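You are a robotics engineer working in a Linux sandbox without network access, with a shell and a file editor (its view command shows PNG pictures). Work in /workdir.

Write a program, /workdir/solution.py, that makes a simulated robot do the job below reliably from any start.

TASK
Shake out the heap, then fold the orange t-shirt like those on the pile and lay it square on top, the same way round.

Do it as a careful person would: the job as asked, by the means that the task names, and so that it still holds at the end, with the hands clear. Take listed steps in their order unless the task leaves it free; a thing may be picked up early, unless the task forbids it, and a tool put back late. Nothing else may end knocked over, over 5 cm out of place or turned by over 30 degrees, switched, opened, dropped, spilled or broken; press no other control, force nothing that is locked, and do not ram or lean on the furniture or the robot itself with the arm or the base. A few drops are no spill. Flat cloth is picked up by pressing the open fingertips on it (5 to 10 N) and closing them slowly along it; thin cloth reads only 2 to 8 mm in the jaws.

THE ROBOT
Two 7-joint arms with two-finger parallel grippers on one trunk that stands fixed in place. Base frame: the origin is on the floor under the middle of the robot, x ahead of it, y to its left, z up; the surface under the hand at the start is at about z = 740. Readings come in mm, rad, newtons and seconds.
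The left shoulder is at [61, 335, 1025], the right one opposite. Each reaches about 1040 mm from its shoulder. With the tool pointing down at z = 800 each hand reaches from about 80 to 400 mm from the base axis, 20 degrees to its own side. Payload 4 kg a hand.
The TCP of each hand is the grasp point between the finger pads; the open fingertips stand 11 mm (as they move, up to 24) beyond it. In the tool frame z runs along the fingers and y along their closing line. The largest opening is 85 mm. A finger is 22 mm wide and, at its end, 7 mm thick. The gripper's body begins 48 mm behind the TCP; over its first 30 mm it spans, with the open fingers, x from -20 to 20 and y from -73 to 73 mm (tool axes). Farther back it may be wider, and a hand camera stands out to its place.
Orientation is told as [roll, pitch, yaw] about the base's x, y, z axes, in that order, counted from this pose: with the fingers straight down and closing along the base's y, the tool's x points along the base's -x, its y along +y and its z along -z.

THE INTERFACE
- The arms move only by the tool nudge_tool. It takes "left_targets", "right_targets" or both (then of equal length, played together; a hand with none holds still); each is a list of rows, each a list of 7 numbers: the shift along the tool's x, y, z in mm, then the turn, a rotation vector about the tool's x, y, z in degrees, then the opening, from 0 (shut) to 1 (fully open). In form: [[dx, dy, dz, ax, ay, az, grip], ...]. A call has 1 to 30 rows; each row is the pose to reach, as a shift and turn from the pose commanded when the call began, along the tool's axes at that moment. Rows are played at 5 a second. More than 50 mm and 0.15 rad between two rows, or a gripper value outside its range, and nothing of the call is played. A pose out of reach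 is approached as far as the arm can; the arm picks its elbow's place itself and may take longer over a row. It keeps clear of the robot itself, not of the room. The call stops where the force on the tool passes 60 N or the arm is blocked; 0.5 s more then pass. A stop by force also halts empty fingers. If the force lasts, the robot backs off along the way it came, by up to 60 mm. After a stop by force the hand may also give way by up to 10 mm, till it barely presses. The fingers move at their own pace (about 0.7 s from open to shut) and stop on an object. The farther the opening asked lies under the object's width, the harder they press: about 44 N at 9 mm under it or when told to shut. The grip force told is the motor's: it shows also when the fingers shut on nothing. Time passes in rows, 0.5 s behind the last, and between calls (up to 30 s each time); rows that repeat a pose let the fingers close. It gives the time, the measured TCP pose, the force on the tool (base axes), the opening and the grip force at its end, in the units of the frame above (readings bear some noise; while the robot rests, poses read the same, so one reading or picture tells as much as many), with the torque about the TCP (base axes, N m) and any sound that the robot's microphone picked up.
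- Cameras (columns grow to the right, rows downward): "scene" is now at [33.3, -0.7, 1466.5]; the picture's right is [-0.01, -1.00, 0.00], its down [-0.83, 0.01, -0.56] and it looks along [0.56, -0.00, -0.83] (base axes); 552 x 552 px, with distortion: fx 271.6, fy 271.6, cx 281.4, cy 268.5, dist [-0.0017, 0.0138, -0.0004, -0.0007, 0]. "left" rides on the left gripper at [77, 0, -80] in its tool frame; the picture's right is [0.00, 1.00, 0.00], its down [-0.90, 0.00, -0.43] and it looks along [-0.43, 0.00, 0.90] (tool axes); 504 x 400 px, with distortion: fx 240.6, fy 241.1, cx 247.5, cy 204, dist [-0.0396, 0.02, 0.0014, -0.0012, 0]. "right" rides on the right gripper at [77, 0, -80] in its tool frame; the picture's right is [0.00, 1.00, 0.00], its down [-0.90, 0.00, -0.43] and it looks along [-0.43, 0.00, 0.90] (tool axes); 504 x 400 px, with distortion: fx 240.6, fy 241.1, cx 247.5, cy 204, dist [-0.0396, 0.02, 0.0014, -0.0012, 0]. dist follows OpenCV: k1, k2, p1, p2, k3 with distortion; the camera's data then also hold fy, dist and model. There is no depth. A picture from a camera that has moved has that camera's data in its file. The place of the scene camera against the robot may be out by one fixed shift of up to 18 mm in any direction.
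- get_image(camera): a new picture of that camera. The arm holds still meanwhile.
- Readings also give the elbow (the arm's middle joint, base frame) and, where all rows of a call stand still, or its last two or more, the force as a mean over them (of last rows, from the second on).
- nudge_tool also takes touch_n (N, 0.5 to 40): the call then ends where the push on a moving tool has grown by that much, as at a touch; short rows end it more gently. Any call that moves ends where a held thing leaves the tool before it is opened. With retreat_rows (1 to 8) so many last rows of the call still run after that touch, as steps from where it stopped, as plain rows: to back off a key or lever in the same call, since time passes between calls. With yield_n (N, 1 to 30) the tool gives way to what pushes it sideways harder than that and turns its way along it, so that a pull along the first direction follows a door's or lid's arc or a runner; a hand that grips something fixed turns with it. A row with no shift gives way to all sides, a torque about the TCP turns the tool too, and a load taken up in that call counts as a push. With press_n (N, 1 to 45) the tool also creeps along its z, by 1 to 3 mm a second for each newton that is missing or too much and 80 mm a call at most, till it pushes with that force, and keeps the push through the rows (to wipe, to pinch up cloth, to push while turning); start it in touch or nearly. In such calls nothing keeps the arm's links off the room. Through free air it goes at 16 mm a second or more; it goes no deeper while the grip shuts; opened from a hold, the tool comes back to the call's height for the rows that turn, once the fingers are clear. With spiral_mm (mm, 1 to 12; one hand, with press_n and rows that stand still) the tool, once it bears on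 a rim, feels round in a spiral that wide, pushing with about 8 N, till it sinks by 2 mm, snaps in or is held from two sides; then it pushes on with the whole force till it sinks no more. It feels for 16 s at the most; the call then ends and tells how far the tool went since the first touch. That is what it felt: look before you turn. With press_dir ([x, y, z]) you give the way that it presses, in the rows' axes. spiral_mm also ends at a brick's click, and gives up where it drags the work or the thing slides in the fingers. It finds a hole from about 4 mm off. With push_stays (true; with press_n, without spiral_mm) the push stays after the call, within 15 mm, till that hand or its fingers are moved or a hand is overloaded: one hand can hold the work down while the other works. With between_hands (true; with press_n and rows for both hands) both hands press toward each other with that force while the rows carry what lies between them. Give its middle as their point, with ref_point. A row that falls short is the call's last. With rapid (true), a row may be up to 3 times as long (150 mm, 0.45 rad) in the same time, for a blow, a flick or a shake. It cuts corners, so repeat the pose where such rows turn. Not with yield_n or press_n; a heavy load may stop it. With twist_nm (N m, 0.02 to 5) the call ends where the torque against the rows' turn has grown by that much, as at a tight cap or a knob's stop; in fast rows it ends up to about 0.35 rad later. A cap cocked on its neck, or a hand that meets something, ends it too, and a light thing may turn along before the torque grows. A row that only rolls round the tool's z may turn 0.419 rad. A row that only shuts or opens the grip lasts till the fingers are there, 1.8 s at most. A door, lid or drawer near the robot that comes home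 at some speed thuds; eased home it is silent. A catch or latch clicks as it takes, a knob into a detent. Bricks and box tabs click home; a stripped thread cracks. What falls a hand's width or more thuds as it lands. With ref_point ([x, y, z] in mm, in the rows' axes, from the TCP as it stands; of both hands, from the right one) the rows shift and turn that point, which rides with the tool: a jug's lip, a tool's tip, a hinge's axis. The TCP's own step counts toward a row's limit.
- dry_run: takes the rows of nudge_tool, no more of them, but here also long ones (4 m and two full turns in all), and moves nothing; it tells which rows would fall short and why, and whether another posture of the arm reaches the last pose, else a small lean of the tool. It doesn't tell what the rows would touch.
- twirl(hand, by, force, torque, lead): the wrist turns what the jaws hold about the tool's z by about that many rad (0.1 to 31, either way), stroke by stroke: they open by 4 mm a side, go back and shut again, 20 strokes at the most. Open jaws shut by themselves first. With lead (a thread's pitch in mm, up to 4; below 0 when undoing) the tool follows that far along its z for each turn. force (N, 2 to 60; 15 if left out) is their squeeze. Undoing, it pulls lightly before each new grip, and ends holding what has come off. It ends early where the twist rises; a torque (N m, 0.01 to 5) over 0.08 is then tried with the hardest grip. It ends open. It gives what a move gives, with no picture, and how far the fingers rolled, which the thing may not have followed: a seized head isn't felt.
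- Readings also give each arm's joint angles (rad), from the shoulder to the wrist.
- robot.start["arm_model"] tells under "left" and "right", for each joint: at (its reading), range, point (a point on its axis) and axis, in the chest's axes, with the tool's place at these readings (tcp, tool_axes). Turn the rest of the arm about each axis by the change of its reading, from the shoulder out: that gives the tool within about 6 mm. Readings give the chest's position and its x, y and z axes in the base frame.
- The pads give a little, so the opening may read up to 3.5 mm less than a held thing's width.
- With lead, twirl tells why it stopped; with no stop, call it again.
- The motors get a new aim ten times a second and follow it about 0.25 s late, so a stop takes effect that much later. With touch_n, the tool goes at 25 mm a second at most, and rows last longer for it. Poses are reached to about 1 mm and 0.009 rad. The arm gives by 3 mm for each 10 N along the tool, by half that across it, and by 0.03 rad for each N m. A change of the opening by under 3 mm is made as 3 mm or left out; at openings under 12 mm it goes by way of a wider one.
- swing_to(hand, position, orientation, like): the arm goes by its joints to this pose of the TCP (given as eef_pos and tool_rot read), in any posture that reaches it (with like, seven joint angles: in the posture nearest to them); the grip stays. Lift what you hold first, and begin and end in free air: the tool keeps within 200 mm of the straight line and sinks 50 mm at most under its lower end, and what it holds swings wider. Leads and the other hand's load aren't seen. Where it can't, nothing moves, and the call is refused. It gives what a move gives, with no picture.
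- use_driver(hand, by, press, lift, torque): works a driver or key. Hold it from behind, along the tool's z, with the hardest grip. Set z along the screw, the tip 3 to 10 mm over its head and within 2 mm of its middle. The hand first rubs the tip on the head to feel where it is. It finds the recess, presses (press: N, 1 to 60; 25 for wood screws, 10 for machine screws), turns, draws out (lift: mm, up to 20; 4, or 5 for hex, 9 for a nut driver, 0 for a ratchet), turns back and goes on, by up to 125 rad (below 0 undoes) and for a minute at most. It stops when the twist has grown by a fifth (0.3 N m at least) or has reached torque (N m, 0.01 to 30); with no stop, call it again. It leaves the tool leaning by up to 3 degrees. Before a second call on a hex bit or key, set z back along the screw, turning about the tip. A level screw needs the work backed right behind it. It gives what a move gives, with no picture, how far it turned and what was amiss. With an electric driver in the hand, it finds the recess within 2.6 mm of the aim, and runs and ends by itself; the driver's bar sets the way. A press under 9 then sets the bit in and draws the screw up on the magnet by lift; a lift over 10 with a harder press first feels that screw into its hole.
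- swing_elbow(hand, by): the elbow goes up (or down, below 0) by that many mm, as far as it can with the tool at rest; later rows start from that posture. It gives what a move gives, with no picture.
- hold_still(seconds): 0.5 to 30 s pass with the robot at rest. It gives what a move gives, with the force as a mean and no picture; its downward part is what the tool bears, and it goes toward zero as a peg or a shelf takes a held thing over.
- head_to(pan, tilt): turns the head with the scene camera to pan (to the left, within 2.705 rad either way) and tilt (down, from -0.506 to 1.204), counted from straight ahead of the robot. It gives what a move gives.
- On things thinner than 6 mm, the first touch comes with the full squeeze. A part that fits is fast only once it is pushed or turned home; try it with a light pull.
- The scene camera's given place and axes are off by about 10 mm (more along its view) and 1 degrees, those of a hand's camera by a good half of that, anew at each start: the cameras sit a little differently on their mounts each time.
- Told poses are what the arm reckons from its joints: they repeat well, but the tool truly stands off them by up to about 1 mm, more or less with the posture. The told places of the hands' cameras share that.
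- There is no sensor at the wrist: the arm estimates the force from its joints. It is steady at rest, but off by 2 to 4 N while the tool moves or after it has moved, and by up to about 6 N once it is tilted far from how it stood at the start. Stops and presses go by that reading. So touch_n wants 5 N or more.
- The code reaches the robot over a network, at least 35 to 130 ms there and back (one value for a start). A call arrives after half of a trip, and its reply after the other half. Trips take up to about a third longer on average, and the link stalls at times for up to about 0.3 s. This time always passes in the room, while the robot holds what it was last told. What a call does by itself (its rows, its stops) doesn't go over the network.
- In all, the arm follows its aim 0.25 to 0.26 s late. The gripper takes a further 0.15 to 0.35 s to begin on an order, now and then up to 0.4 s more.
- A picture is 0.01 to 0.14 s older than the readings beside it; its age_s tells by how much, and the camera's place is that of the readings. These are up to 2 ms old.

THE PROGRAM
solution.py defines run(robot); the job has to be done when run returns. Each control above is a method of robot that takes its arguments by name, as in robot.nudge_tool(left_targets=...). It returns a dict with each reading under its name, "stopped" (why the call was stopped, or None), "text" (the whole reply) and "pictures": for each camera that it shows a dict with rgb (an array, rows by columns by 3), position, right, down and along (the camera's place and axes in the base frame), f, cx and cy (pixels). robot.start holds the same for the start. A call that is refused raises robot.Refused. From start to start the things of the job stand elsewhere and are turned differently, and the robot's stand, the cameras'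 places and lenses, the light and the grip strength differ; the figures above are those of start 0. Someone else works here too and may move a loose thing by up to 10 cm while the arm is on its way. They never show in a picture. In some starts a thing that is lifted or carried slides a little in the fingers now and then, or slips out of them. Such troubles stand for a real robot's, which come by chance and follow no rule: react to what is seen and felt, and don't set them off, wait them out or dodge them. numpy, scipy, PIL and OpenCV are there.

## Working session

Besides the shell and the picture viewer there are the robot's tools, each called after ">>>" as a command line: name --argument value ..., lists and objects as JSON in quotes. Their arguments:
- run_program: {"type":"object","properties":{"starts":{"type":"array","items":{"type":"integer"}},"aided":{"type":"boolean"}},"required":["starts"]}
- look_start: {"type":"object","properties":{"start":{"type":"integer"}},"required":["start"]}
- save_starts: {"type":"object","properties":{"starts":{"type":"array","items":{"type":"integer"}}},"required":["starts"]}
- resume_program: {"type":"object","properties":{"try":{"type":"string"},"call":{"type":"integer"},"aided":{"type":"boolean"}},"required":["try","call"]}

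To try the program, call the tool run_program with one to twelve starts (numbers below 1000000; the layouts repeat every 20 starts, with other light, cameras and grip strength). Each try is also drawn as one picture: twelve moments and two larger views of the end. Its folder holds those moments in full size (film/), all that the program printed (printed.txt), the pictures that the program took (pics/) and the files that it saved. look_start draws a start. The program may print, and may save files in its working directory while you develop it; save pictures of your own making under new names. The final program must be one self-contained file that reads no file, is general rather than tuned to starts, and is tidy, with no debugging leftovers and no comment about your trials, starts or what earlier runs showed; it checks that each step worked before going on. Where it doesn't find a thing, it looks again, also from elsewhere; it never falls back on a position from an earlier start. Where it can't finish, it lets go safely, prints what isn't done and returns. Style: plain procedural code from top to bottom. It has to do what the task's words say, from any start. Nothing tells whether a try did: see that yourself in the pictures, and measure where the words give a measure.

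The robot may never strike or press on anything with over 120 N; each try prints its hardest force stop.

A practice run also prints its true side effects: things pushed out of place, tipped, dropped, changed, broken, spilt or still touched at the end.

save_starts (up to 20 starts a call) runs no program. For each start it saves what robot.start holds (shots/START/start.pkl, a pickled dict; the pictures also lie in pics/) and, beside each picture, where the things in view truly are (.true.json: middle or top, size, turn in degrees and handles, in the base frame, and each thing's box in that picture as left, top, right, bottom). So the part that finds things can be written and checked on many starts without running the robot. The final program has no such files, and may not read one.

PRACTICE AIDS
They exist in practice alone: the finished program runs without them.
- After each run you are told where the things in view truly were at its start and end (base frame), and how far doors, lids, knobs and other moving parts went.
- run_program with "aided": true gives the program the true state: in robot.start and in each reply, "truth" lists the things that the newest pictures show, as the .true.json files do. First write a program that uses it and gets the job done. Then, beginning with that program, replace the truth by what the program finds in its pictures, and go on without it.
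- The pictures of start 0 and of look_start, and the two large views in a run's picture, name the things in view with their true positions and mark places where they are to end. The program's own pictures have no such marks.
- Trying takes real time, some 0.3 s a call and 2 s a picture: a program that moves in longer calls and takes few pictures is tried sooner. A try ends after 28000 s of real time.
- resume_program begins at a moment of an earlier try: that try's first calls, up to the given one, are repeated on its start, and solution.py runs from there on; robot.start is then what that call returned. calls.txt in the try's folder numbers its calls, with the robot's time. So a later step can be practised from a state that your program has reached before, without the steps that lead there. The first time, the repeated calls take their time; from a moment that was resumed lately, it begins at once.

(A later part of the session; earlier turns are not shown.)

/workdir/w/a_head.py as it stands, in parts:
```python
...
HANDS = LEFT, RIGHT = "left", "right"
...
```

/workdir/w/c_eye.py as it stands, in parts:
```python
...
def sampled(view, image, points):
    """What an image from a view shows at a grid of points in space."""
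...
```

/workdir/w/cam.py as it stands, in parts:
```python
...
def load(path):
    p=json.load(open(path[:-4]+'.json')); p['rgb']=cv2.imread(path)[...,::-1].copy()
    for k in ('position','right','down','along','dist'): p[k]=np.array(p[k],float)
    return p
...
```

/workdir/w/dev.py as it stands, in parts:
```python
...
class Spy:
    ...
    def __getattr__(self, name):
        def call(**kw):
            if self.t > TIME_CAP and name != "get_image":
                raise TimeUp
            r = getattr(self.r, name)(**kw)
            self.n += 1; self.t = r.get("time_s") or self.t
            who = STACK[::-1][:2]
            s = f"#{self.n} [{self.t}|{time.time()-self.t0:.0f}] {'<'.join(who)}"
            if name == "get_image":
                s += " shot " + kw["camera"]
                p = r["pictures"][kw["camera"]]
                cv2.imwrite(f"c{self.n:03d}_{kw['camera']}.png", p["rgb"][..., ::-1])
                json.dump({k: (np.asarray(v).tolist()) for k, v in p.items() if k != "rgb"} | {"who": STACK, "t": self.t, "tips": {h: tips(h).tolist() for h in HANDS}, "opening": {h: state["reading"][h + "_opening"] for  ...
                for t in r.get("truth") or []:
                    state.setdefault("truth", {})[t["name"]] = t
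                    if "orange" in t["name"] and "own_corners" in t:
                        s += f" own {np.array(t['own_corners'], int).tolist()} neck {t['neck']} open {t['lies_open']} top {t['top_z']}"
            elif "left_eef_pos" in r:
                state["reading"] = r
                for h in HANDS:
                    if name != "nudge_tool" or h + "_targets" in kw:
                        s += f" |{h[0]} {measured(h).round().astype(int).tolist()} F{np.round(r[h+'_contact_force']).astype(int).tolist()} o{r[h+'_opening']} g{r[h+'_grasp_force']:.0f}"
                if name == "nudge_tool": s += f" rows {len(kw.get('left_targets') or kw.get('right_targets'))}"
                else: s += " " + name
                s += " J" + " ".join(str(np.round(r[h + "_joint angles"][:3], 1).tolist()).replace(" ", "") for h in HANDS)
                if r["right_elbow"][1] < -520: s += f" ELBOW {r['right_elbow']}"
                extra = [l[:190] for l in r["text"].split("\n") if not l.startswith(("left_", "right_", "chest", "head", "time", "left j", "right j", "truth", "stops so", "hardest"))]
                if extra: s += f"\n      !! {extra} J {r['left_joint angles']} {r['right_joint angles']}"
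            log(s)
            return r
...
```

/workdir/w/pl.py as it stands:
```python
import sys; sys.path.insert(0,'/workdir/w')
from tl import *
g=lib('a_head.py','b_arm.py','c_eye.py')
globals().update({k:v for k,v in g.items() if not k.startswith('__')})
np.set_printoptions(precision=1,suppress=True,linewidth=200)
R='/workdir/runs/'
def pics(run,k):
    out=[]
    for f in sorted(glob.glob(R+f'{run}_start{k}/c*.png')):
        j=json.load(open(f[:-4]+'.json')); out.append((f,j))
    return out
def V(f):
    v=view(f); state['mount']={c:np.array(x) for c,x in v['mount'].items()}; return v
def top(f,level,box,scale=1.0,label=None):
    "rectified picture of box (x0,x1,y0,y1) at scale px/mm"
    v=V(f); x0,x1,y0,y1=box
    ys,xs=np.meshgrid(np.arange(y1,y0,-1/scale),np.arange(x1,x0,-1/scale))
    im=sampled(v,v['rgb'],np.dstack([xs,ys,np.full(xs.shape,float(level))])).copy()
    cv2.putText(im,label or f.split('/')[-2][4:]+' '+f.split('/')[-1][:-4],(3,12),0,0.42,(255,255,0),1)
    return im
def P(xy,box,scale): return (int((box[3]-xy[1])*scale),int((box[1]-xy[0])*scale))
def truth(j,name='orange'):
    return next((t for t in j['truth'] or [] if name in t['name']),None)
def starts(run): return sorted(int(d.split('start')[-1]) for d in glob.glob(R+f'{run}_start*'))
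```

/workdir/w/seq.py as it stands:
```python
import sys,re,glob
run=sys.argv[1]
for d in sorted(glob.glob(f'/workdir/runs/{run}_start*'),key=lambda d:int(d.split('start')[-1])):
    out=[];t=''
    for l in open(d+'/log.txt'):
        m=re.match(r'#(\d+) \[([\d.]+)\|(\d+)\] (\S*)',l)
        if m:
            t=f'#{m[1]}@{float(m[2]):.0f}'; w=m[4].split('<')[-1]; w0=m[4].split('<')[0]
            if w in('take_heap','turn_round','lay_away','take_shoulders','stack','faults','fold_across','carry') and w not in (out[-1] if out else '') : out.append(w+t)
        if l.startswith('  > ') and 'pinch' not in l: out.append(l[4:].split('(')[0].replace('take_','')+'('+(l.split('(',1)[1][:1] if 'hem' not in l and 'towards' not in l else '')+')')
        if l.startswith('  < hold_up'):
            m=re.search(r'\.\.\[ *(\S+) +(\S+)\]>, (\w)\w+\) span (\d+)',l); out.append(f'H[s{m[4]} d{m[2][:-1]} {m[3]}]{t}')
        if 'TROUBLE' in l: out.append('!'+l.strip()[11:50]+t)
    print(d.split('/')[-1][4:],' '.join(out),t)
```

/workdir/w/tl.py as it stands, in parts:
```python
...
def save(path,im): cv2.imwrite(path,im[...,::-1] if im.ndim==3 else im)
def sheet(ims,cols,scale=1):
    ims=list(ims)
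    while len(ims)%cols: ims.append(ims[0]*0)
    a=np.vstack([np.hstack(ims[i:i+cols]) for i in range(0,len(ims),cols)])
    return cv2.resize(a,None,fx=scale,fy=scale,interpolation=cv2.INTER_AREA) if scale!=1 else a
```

View /workdir/w/tmp/o.png

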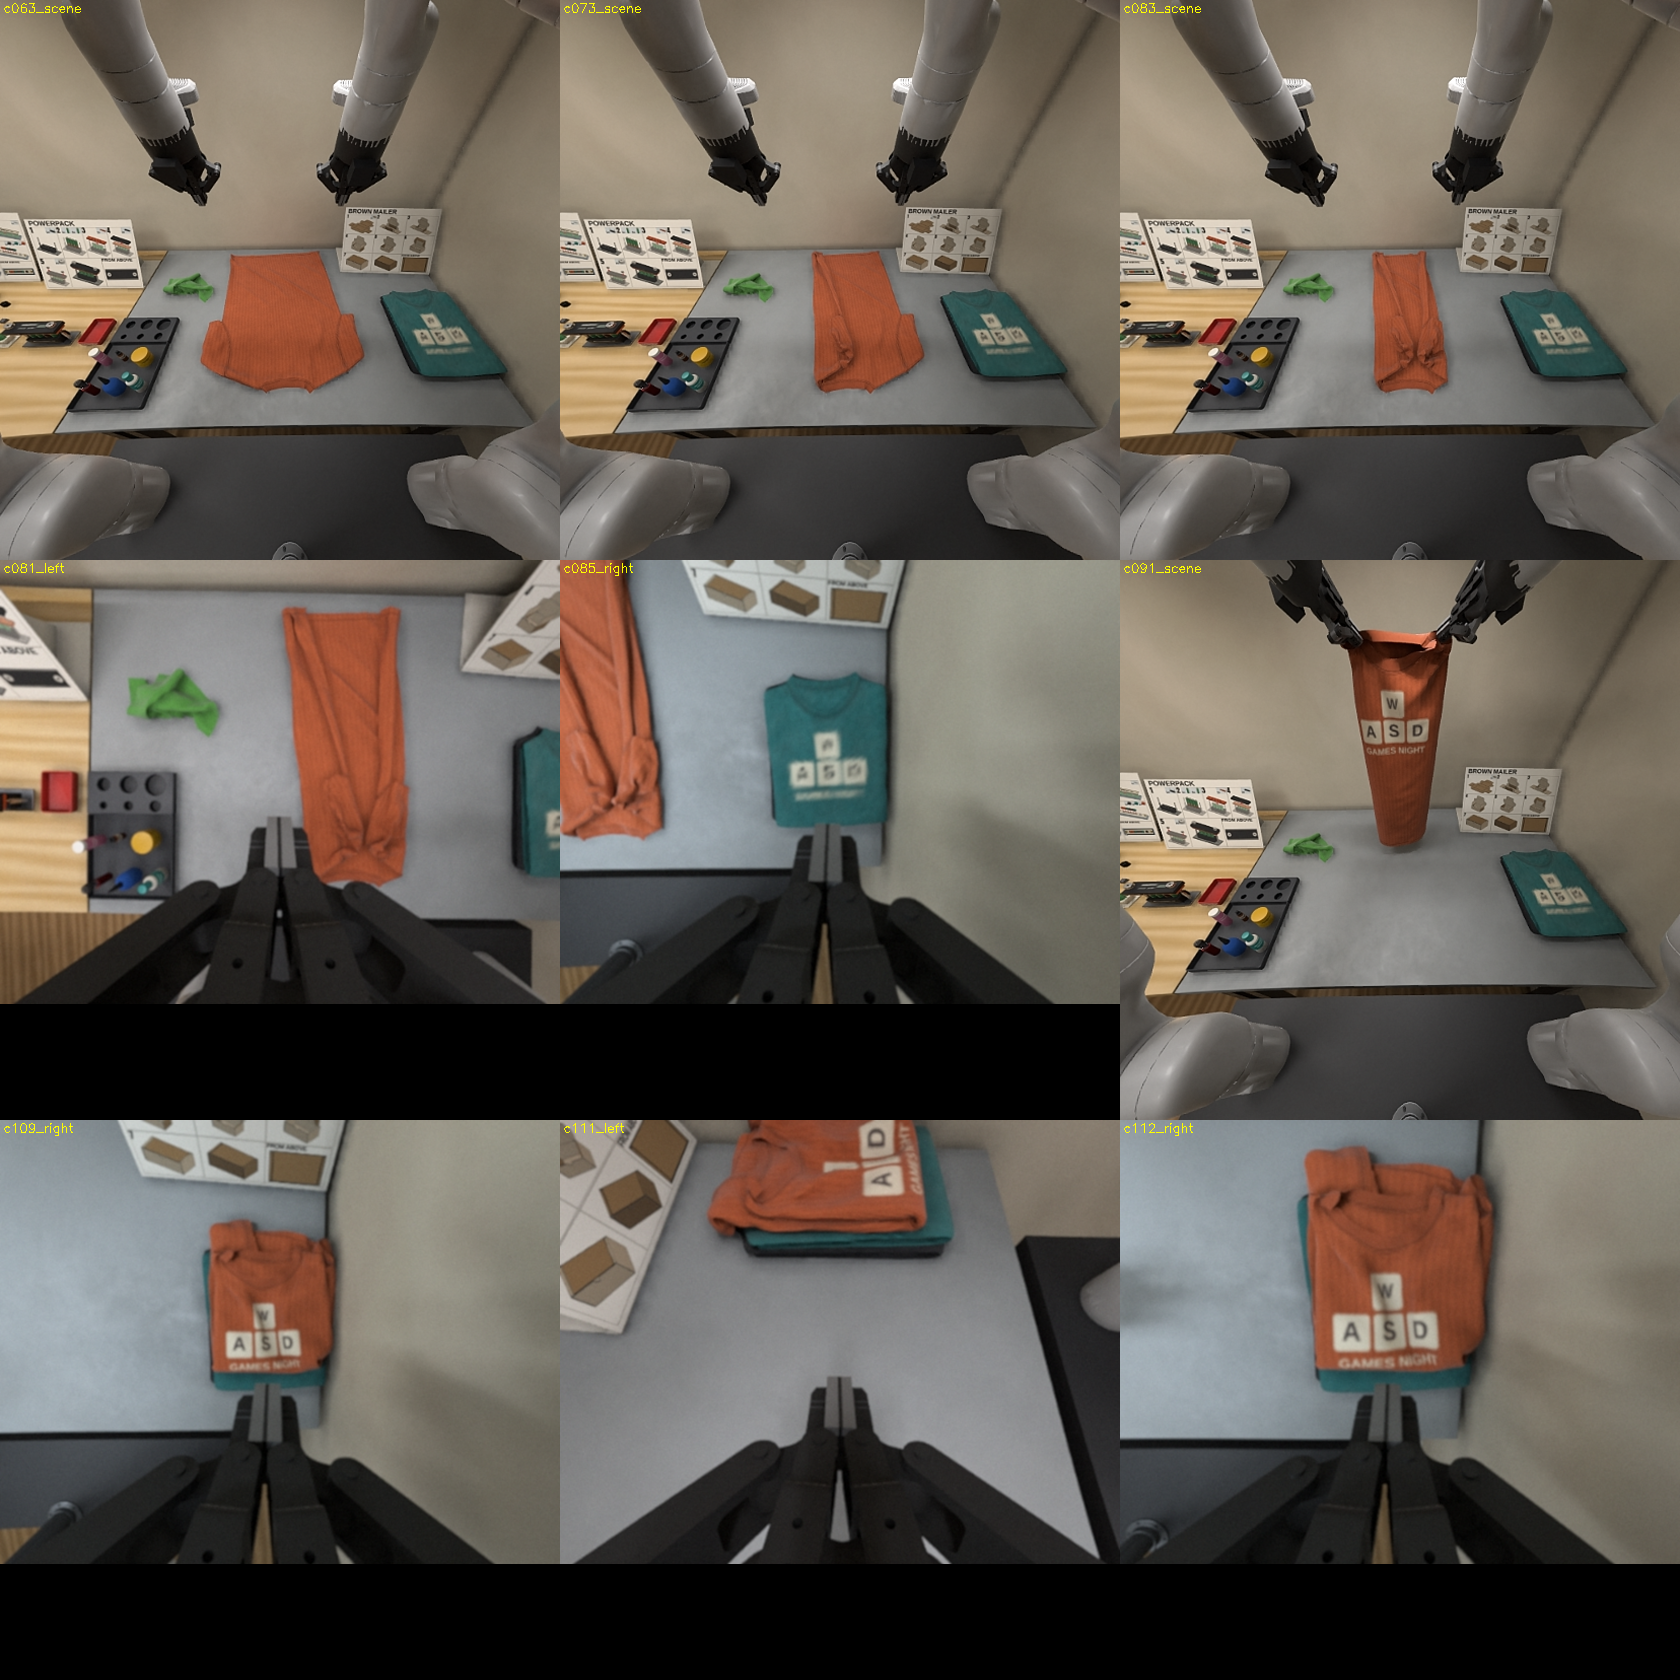

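```bash
cd /workdir/w; python3 seq.py 008 | cut -c1-900; cat tl.py; cat fake.py; cat tmp/f6.py; ls /workdir /workdir/shots | head -50
```

```text
start0 take_heap#18@33 lowest(l) H[s779 d500 T]#32@72 apex(r) H[s710 d520 F]#43@100 lay_towards() hem() H[s466 d624 T]#56@129 turn_round#57@133 hem() H[s429 d640 F]#71@165 lay_away#72@168 fold_side(l) fold_side(r) stack#102@220 take_shoulders#105@224 stack#107@232 faults#125@251 #130@254
start1 take_heap#18@34 lowest(l) H[s759 d480 T]#32@70 apex(r) H[s694 d496 F]#43@94 lay_towards() hem() H[s470 d606 T]#56@124 turn_round#57@127 hem() H[s436 d614 F]#71@164 lowest(r) H[s770 d356 F]#84@198 apex(r) H[s598 d676 F]#95@226 lay_towards() take_heap#103@239 lowest(l) H[s676 d440 F]#118@282 lowest(r) H[s671 d392 F]#131@315 lowest(l) H[s702 d422 F]#144@348 apex(r) H[s711 d516 F]#155@377 apex(r) #163@402
start2 take_heap#18@34 lowest(l) !take_lowest: the shirt slipped out of t#21@48 take_heap#27@54 lowest(r) H[s688 d444 T]#41@94 apex(r) H[s598 d590 F]#52@120 lay_towards() take_heap#59@131 lowest(r) H[s779 d512 T]#73@170 apex(l) H[s639 d510 F]#84@198 lay_towards() hem() H[s474 d610 T]#98@230 turn_round#99@234 hem() H[s440 d618 F]#114@272 lay_away#115@275 fold_side(l) fold_side(r) stack#147@335 take_shoulders#150@340 stack#152@348 faults#170@368 #175@371
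start3 take_heap#18@34 lowest(l) H[s776 d496 T]#32@78 apex(r) H[s582 d548 F]#43@105 lay_towards() hem() H[s474 d598 T]#56@135 turn_round#57@138 hem() H[s430 d618 F]#71@173 lay_away#72@176 fold_side(l) fold_side(r) stack#101@227 take_shoulders#104@232 stack#106@239 faults#124@257 #129@260
start4 take_heap#18@35 lowest(r) H[s757 d428 F]#32@73 apex(l) H[s641 d510 F]#43@100 lay_towards() hem() H[s458 d630 F]#56@128 lay_away#57@131 fold_side(l) fold_side(r) stack#84@179 take_shoulders#87@185 stack#89@193 faults#108@213 #113@216
start5 take_heap#18@34 lowest(l) H[s716 d486 T]#32@76 apex(r) H[s677 d486 F]#43@100 lay_towards() hem() H[s455 d594 T]#57@127 turn_round#58@131 hem() H[s427 d630 F]#72@167 lay_away#73@169 fold_side(l) fold_side(r) stack#101@219 take_shoulders#104@224 stack#106@231 faults#124@250 #129@253
start6 take_heap#18@36 lowest(l) H[s780 d504 T]#32@79 apex(r) H[s696 d508 F]#43@107 lay_towards() hem() H[s472 d604 T]#56@136 turn_round#57@140 hem() H[s413 d614 F]#72@178 lowest(r) H[s701 d290 F]#85@209 lowest(l) H[s716 d392 F]#99@242 apex(r) H[s631 d508 F]#110@272 lay_towards() take_heap#118@286 lowest(l) H[s782 d514 T]#132@328 apex(r) H[s718 d508 F]#143@356 lay_towards() hem() H[s464 d610 T]#156@382 turn_round#157@385 hem() #165@401
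start7 take_heap#18@34 lowest(r) H[s777 d458 F]#32@77 apex(l) H[s653 d522 F]#43@101 lay_towards() hem() H[s474 d624 F]#56@130 lay_away#57@133 fold_side(l) fold_side(r) stack#84@180 take_shoulders#87@184 stack#89@192 !stack: an arm was stopped: out of reach#93@197 #94@199
start8 take_heap#18@36 lowest(l) H[s780 d528 T]#32@76 apex(r) H[s672 d522 F]#43@104 lay_towards() hem() H[s503 d602 T]#56@134 lay_towards() hem() H[s479 d560 T]#70@166 turn_round#71@170 hem() H[s441 d656 F]#86@206 lay_away#87@209 fold_side(l) fold_side(r) stack#115@262 take_shoulders#118@267 stack#120@276 faults#138@297 #143@300
start10 take_heap#18@35 lowest(l) H[s737 d494 T]#32@69 apex(r) H[s642 d524 F]#43@93 lay_towards() hem() H[s479 d606 T]#56@122 turn_round#57@126 hem() H[s424 d642 F]#71@159 lay_away#72@160 fold_side(l) fold_side(r) stack#100@210 take_shoulders#103@214 !pinch: a pinch caught no cloth#104@217 #105@218
start11 take_heap#18@35 lowest(l) H[s749 d522 T]#32@80 apex(r) H[s696 d500 F]#43@105 lay_towards() hem() H[s440 d624 T]#56@134 turn_round#57@138 hem() H[s422 d638 F]#71@171 lay_away#72@174 fold_side(l) fold_side(r) stack#100@226 take_shoulders#103@230 stack#105@237 faults#123@258 #128@261
start19 take_heap#18@33 lowest(l) H[s781 d498 T]#32@71 apex(r) H[s699 d498 F]#43@99 lay_towards() hem() H[s484 d600 T]#56@127 turn_round#57@131 hem() H[s448 d624 F]#72@169 lay_away#73@172 fold_side(l) fold_side(r) stack#103@226 take_shoulders#106@230 stack#108@236 faults#126@256 #131@259
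import numpy as np,cv2,json,glob,os,sys,time,pickle
G={}
def lib(*files):
    exec(''.join(open('/workdir/w/'+f).read() for f in files),G); G['state']['mount']={c:np.zeros(6) for c in G['CAMERAS']}; return G
def view(path,opening=None):
    p=json.load(open(path[:-4]+'.json')); p['rgb']=cv2.imread(path)[...,::-1].copy()
    for k in ('position','right','down','along','dist'): p[k]=np.array(p[k],float)
    p['camera']=path[:-4].split('_')[-1]
    o=p.get('opening')
    p['opening']=opening if opening is not None else o.get(p['camera'],0) if isinstance(o,dict) else 85 if o is None else o
    return p
def show(m):
    "map -> picture with x up, y left"
    return np.ascontiguousarray(np.swapaxes(m,0,1)[::-1,::-1])
def px(xy):
    c=(np.asarray(xy[:2],float)-G['MAP_CORNER'])/G['CELL']; return (int(round(G['MAP_SIZE'][1]-1-c[1])),int(round(G['MAP_SIZE'][0]-1-c[0])))
def save(path,im): cv2.imwrite(path,im[...,::-1] if im.ndim==3 else im)
def sheet(ims,cols,scale=1):
    ims=list(ims)
    while len(ims)%cols: ims.append(ims[0]*0)
    a=np.vstack([np.hstack(ims[i:i+cols]) for i in range(0,len(ims),cols)])
    return cv2.resize(a,None,fx=scale,fy=scale,interpolation=cv2.INTER_AREA) if scale!=1 else a
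"""kinematic stand-in for the robot, to check rows before a real try"""
import sys,os,numpy as np,pickle
sys.path.insert(0,'/workdir/w')
import kin
from scipy.spatial.transform import Rotation as Rot
class Fake:
    class Refused(Exception): pass
    def __init__(s,start=0,q=None,truth=None,verbose=False):
        d=pickle.load(open(f'/workdir/shots/{start}/start.pkl','rb')); s.d=d; s.t=0; s.truth=truth; s.verbose=verbose
        s.q={h:np.array(d[h+'_joint angles'] if q is None else q[h],float) for h in ('left','right')}
        s.cmd={h:kin.fk(h,s.q[h])[:2] for h in s.q}; s.g={h:1.0 for h in s.q}
        s.start=dict(d,**s.read()); s.start['pictures']=d['pictures']; s.pic=None
    def read(s,text=''):
        r={'stopped':None,'text':'time_s'+text,'time_s':round(s.t,1),'pictures':{},'truth':s.truth}
        for h in s.q:
            P,R,pts=kin.fk(h,s.q[h])
            r.update({h+'_eef_pos':P.round(1).tolist(),h+'_tool_rot':Rot.from_matrix(R@kin.R0).as_euler('xyz').tolist(),h+'_contact_force':[0,0,0],h+'_opening':round(max(3.2,85*s.g[h]),1),h+'_grasp_force':0,h+'_joint angles':s.q[h].round(2).tolist(),h+'_elbow':pts[3].round().tolist()})
        return r
    def caps(s,h):
        P,R,pts=kin.fk(h,s.q[h])
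        return [('upper',pts[1],pts[3],55),('fore',pts[3],pts[5],50),('wrist',pts[5],P-150*R[:,2],46),('grip',P-140*R[:,2],P-60*R[:,2],45),('jaw',P-60*R[:,2]-55*R[:,1],P-60*R[:,2]+55*R[:,1],20),('cam',P-80*R[:,2]+77*R[:,0],P-160*R[:,2]+60*R[:,0],25)]
    def gap(s):
        t=np.linspace(0,1,12)[:,None]; best=(1e9,)
        A,B=s.caps('left'),s.caps('right')
        H=[('head',np.array([0,0,700.]),np.array([20,0,1480.]),55)]
        for X,Y in ((A,B),(A,H),(B,H)):
            for n,a,b,r in X:
                for m,c,d,k in Y:
                    g=np.linalg.norm((a+t*(b-a))[:,None]-(c+t*(d-c))[None],axis=2).min()-r-k
                    if g<best[0]: best=(round(g),n,m)
        return best
    def nudge_tool(s,left_targets=None,right_targets=None,rapid=False,**kw):
        T={h:t for h,t in (('left',left_targets),('right',right_targets)) if t}; text=''
        n=len(next(iter(T.values()))); assert n<=30
        base=dict(s.cmd); worst=(1e9,); wall=0
        for i in range(n):
            for h,t in T.items():
                P0,R0=base[h]; P=P0+R0@t[i][:3]; R=R0@Rot.from_rotvec(t[i][3:6],degrees=True).as_matrix()
                dp=np.linalg.norm(P-s.cmd[h][0]); da=Rot.from_matrix(R@s.cmd[h][1].T).magnitude()
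                assert dp<=(150 if rapid else 50) and da<=(0.45 if rapid else 0.15),(dp,da,i)
                s.cmd[h]=(P,R); s.g[h]=t[i][6]
                q=kin.track(h,s.q[h],P,R,its=8)
                if np.linalg.norm(kin.fk(h,q)[0]-P)>3:
                    q,e,a,_=kin.ik(h,P,R,q)
                    if e>4: text+=f'\n{h} short row {i} by {e:.0f} {q.round(2)}'
                if np.abs(q-s.q[h]).max()>0.9: text+=f'\n{h} jump row {i} {q.round(2)}'
                s.q[h]=q
            worst=min(worst,s.gap()); wall=min(wall,kin.fk('right',s.q['right'])[2][3:6,1].min())
        if worst[0]<25: text+=f'\ngap {worst}'
        if wall<-540: text+=f'\nwall {wall:.0f}'
        s.t+=0.2*n+0.7
        return s.read(text)
    def swing_to(s,hand,position,orientation,like):
        R=Rot.from_euler('xyz',orientation).as_matrix()@kin.R0
        s.q[hand],e,a,_=kin.ik(hand,np.array(position),R,np.array(like)); s.cmd[hand]=(np.array(position),R); s.t+=7
        return s.read()
    def head_to(s,**k): return s.read()
    def hold_still(s,**k): return s.read()
    def swing_elbow(s,**k): return s.read()
    def get_image(s,camera):
        r=s.read(); r['pictures']={camera:s.pic(camera) if s.pic else s.d['pictures'][camera]}; return r
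import sys; sys.path[:0]=['/workdir','/workdir/w']
import fake, solution as S, numpy as np, cv2, traceback
k=int(sys.argv[1])
r=fake.Fake(k); S.vary(r); S.TIME_CAP=1e9
spy=S.Spy(r)
def poly(p,ang=0,o=(0,0)):
    p=np.array(p,float); p=np.array([S.placed_on(np.array(o,float),ang,a,b) for a,b in p])
    m=np.zeros(S.MAP_SIZE[::-1],np.uint8); cv2.fillPoly(m,[np.int32((p-S.MAP_CORNER)/2)],1)
    return S.map_xy(np.argwhere(m)[:,::-1])
import json
T=[t for t in json.load(open(f'/workdir/shots/{k}/pics/000_scene.true.json')) if 'teal' in t['name']][0] if False else None
pc,pa=eval(sys.argv[2])
pile=poly([(186,143),(186,-143),(-186,-143),(-186,143)],pa,pc)
Q=[]
def cot(views,colour=None,level=0,agreement=0):
    if colour is S.teal: return pile,True
    return Q.pop(0),False
S.cloth_on_table=cot
S.calibrate=lambda v: np.zeros((1,3))
AIR=[]
S.cloth_in_air=lambda x: AIR.pop(0)
def step(name,f,*a):
    S.log('=====',name)
    try: return f(*a)
    except Exception as e: S.log('EXC',traceback.format_exc()[-700:])
step('wake',S.wake_up,spy); lane=S.state['lane']
Q.append(poly([(100,100),(100,-100),(-100,-120),(-100,100)],0,(445,-30)))
v=step('survey',S.survey); step('heap',S.take_heap,v)
for i in range(2):
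    AIR.append((np.array([[0,1540-700.],[0,1500]]),False))
    h=S.state['held'][0]; side=-S.SIDE[h]
    Q.append(poly([(50,100),(50,-100),(-50,-120),(-50,100)],0,(480,lane+side*40)))
    step('lowest',S.take_lowest,h)
    AIR.append((np.array([[0,1000.],[0,1400]]),False))
    step('hold_up',S.hold_up)
    if i==0: S.let_go(S.state['held'][:1],0.6)
Q.append(poly([(50,100),(50,-100),(-50,-120),(-50,100)],0,(620,100)))
step('apex',S.take_apex,'left',420,100)
AIR.append((np.array([[0,1000.],[0,1400]]),False))
step('hold_up',S.hold_up)
S.move(S.abreast([[660,0,1410]],660))
step('towards',S.lay_towards,560,20)
step('survey',S.survey)
step('hem',S.take_hem,(8,[np.array([700.,lane+230]),np.array([760.,lane-230])]))
AIR.append((np.array([[0,1000.],[0,1400]]),False))
step('hold_up',S.hold_up)
S.move(S.abreast([[660,0,1410]],420))
step('turn',S.turn_round)
step('survey',S.survey)
step('hem',S.take_hem,(-90,[np.array([720.,lane-180]),np.array([260.,lane-180])]))
AIR.append((np.array([[0,1000.],[0,1400]]),False))
step('hold_up',S.hold_up)
S.move(S.abreast([[660,0,1410]],420))
step('away',S.lay_away)
step('survey',S.survey)
L=[(0,230),(-420,235),(-430,290),(-560,285),(-625,100)]
Rr=[(a,-b) for a,b in L[::-1]]
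o=(890,lane)
flat=poly(L+Rr,0,o)
Q.append(poly([(0,140),(-610,140),(-625,100)]+Rr,0,o)); Q.append(poly([(0,140),(-610,140),(-625,100),(-625,-100),(-610,-140),(0,-140)],0,o))
p=step('sides',S.fold_sides,flat,(np.array(o,float),0))
step('stack',S.stack,p)
Q.append(pile)
step('faults',S.faults)
S.LOG.close()
/workdir:
__pycache__
pics
runs
shots
solution.py
start0
w

/workdir/shots:
0
1
10
11
12
13
14
15
16
17
18
19
2
3
4
5
6
7
8
9
```

```bash
cd /workdir/w; cat > tmp/h1.py <<'E'
import sys; sys.path.insert(0,'/workdir/w')
from pl import *
run=sys.argv[1]
ims=[]
for k in starts(run):
  for f,j in pics(run,k):
    if j['who'][-1:]!=['hold_up']: continue
    v=V(f); t=truth(j)
    tp={h:np.array(j['tips'][h]) for h in HANDS}
    lab=''
    if t and 'own_corners' in t:
        oc=np.array(t['own_corners'])
        for h in HANDS:
            d=np.linalg.norm(oc-tp[h],axis=1); lab+='HhsS'[d.argmin()]+f'{d.min():.0f} '
    ys,zs=np.meshgrid(np.arange(440,-440,-4.),np.arange(1480,700,-4.))
    im=sampled(v,v['rgb'],np.dstack([np.full(ys.shape,660),ys,zs])).copy()
    cv2.putText(im,f'{k} {f[-14:-10]} {np.linalg.norm(tp[LEFT]-tp[RIGHT]):.0f} '+lab,(3,190),0,0.4,(255,255,0),1); ims.append(im)
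print(len(ims))
save('/workdir/w/tmp/o.png',sheet(ims,9))
E
python3 tmp/h1.py 008
```

```text
61
```

View /workdir/w/tmp/o.png

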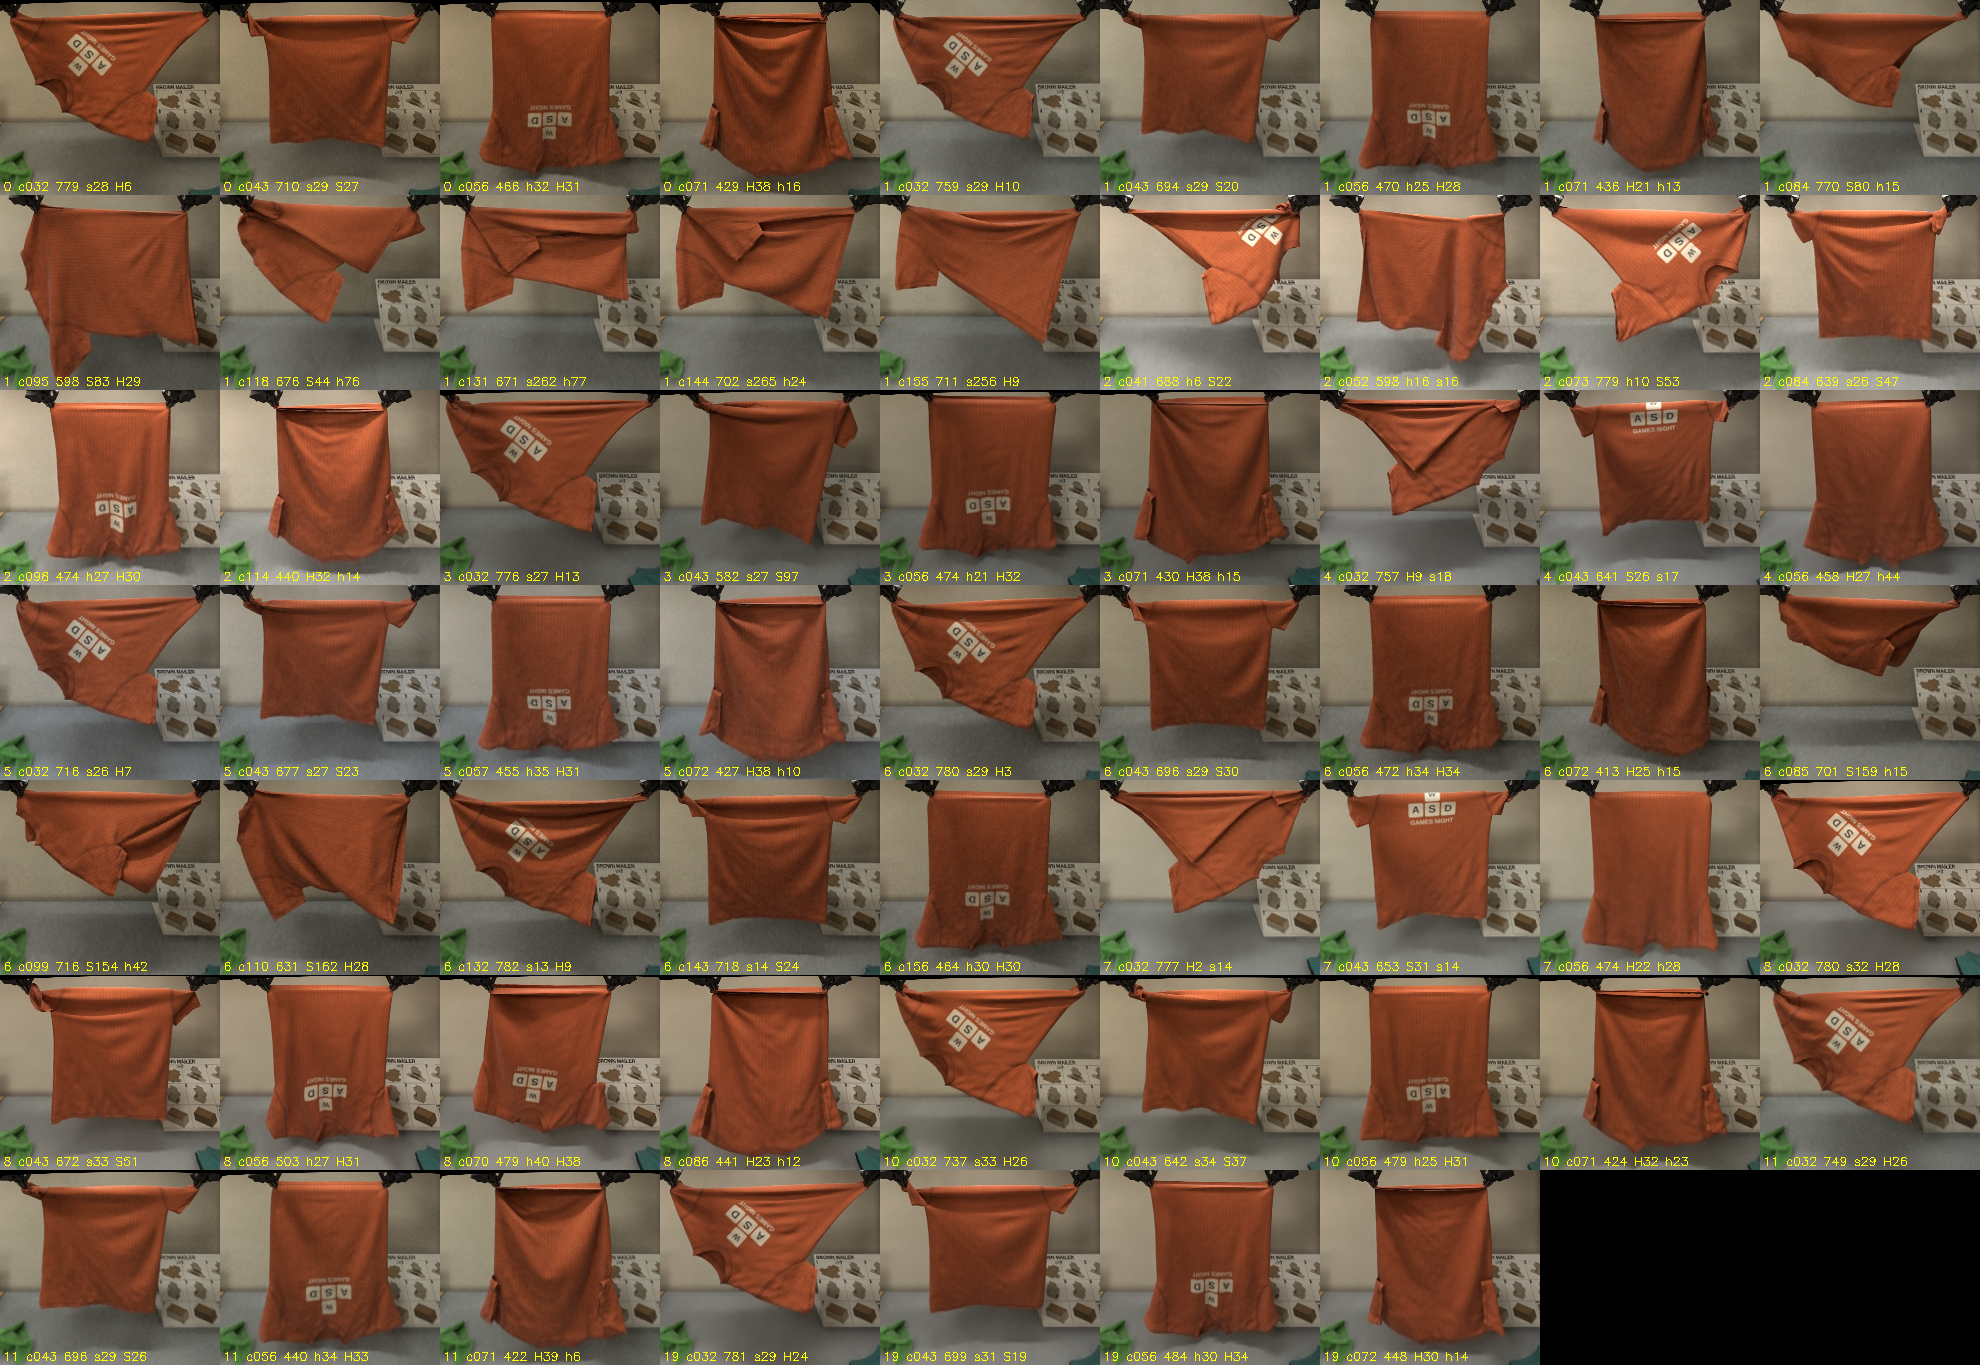

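```bash
cd /workdir/w; cat > tmp/l1.py <<'E'
import sys; sys.path.insert(0,'/workdir/w')
from pl import *
ims=[]
for k in starts('008'):
    f=[f for f,j in pics('008',k) if j['who'][-1:]==['survey'] and 'scene' in f][0]
    im=top(f,742,(150,1050,-750,650),0.35)
    for y in (-300,-200,300,400):
        cv2.line(im,P((150,y),(150,1050,-750,650),0.35),P((1050,y),(150,1050,-750,650),0.35),(0,255,255),1)
    for x in (200,800):
        cv2.line(im,P((x,-750),(150,1050,-750,650),0.35),P((x,650),(150,1050,-750,650),0.35),(0,255,255),1)
    ims.append(im)
save('/workdir/w/tmp/o.png',sheet(ims,3))
E
python3 tmp/l1.py; python3 - <<'E'
import pickle
d=pickle.load(open('/workdir/shots/0/start.pkl','rb'))
print([j['range'] for j in d['arm_model']['left']['joints']] if 'joints' in d['arm_model']['left'] else d['arm_model']['left'])
E
```

```text
{'at': [0.1761, 0.39636, -0.53215, 1.40708, 0.20089, 1.39225, 2.43072], 'range': [[-3.05433, 3.05433], [-2.19911, 2.19911], [-3.05433, 3.05433], [0.03491, 2.53073], [-3.05433, 3.05433], [-2.04204, 2.04204], [-3.05433, 3.05433]], 'point': [[60.0, 330.0, -128.4], [60.9, 335.3, 0.0], [142.0, 327.3, 194.1], [218.1, 308.2, 389.4], [369.8, 169.7, 353.6], [448.7, 101.6, 334.7], [448.6, 101.6, 167.3]], 'axis': [[0.0, 0.0, -1.0], [0.1751, 0.9845, 0.0], [0.38, -0.0676, 0.9225], [0.6117, 0.7664, -0.1959], [0.7465, -0.6412, -0.1779], [0.6517, 0.7585, 0.0006], [0.0002, 0.0006, -1.0]], 'slides': [False, False, False, False, False, False, False], 'tcp': [448.7, 101.7, 25.2], 'tool_axes': [[-1.0, -0.0011, -0.0002], [-0.0011, 1.0, 0.0006], [0.0002, 0.0006, -1.0]]}
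```

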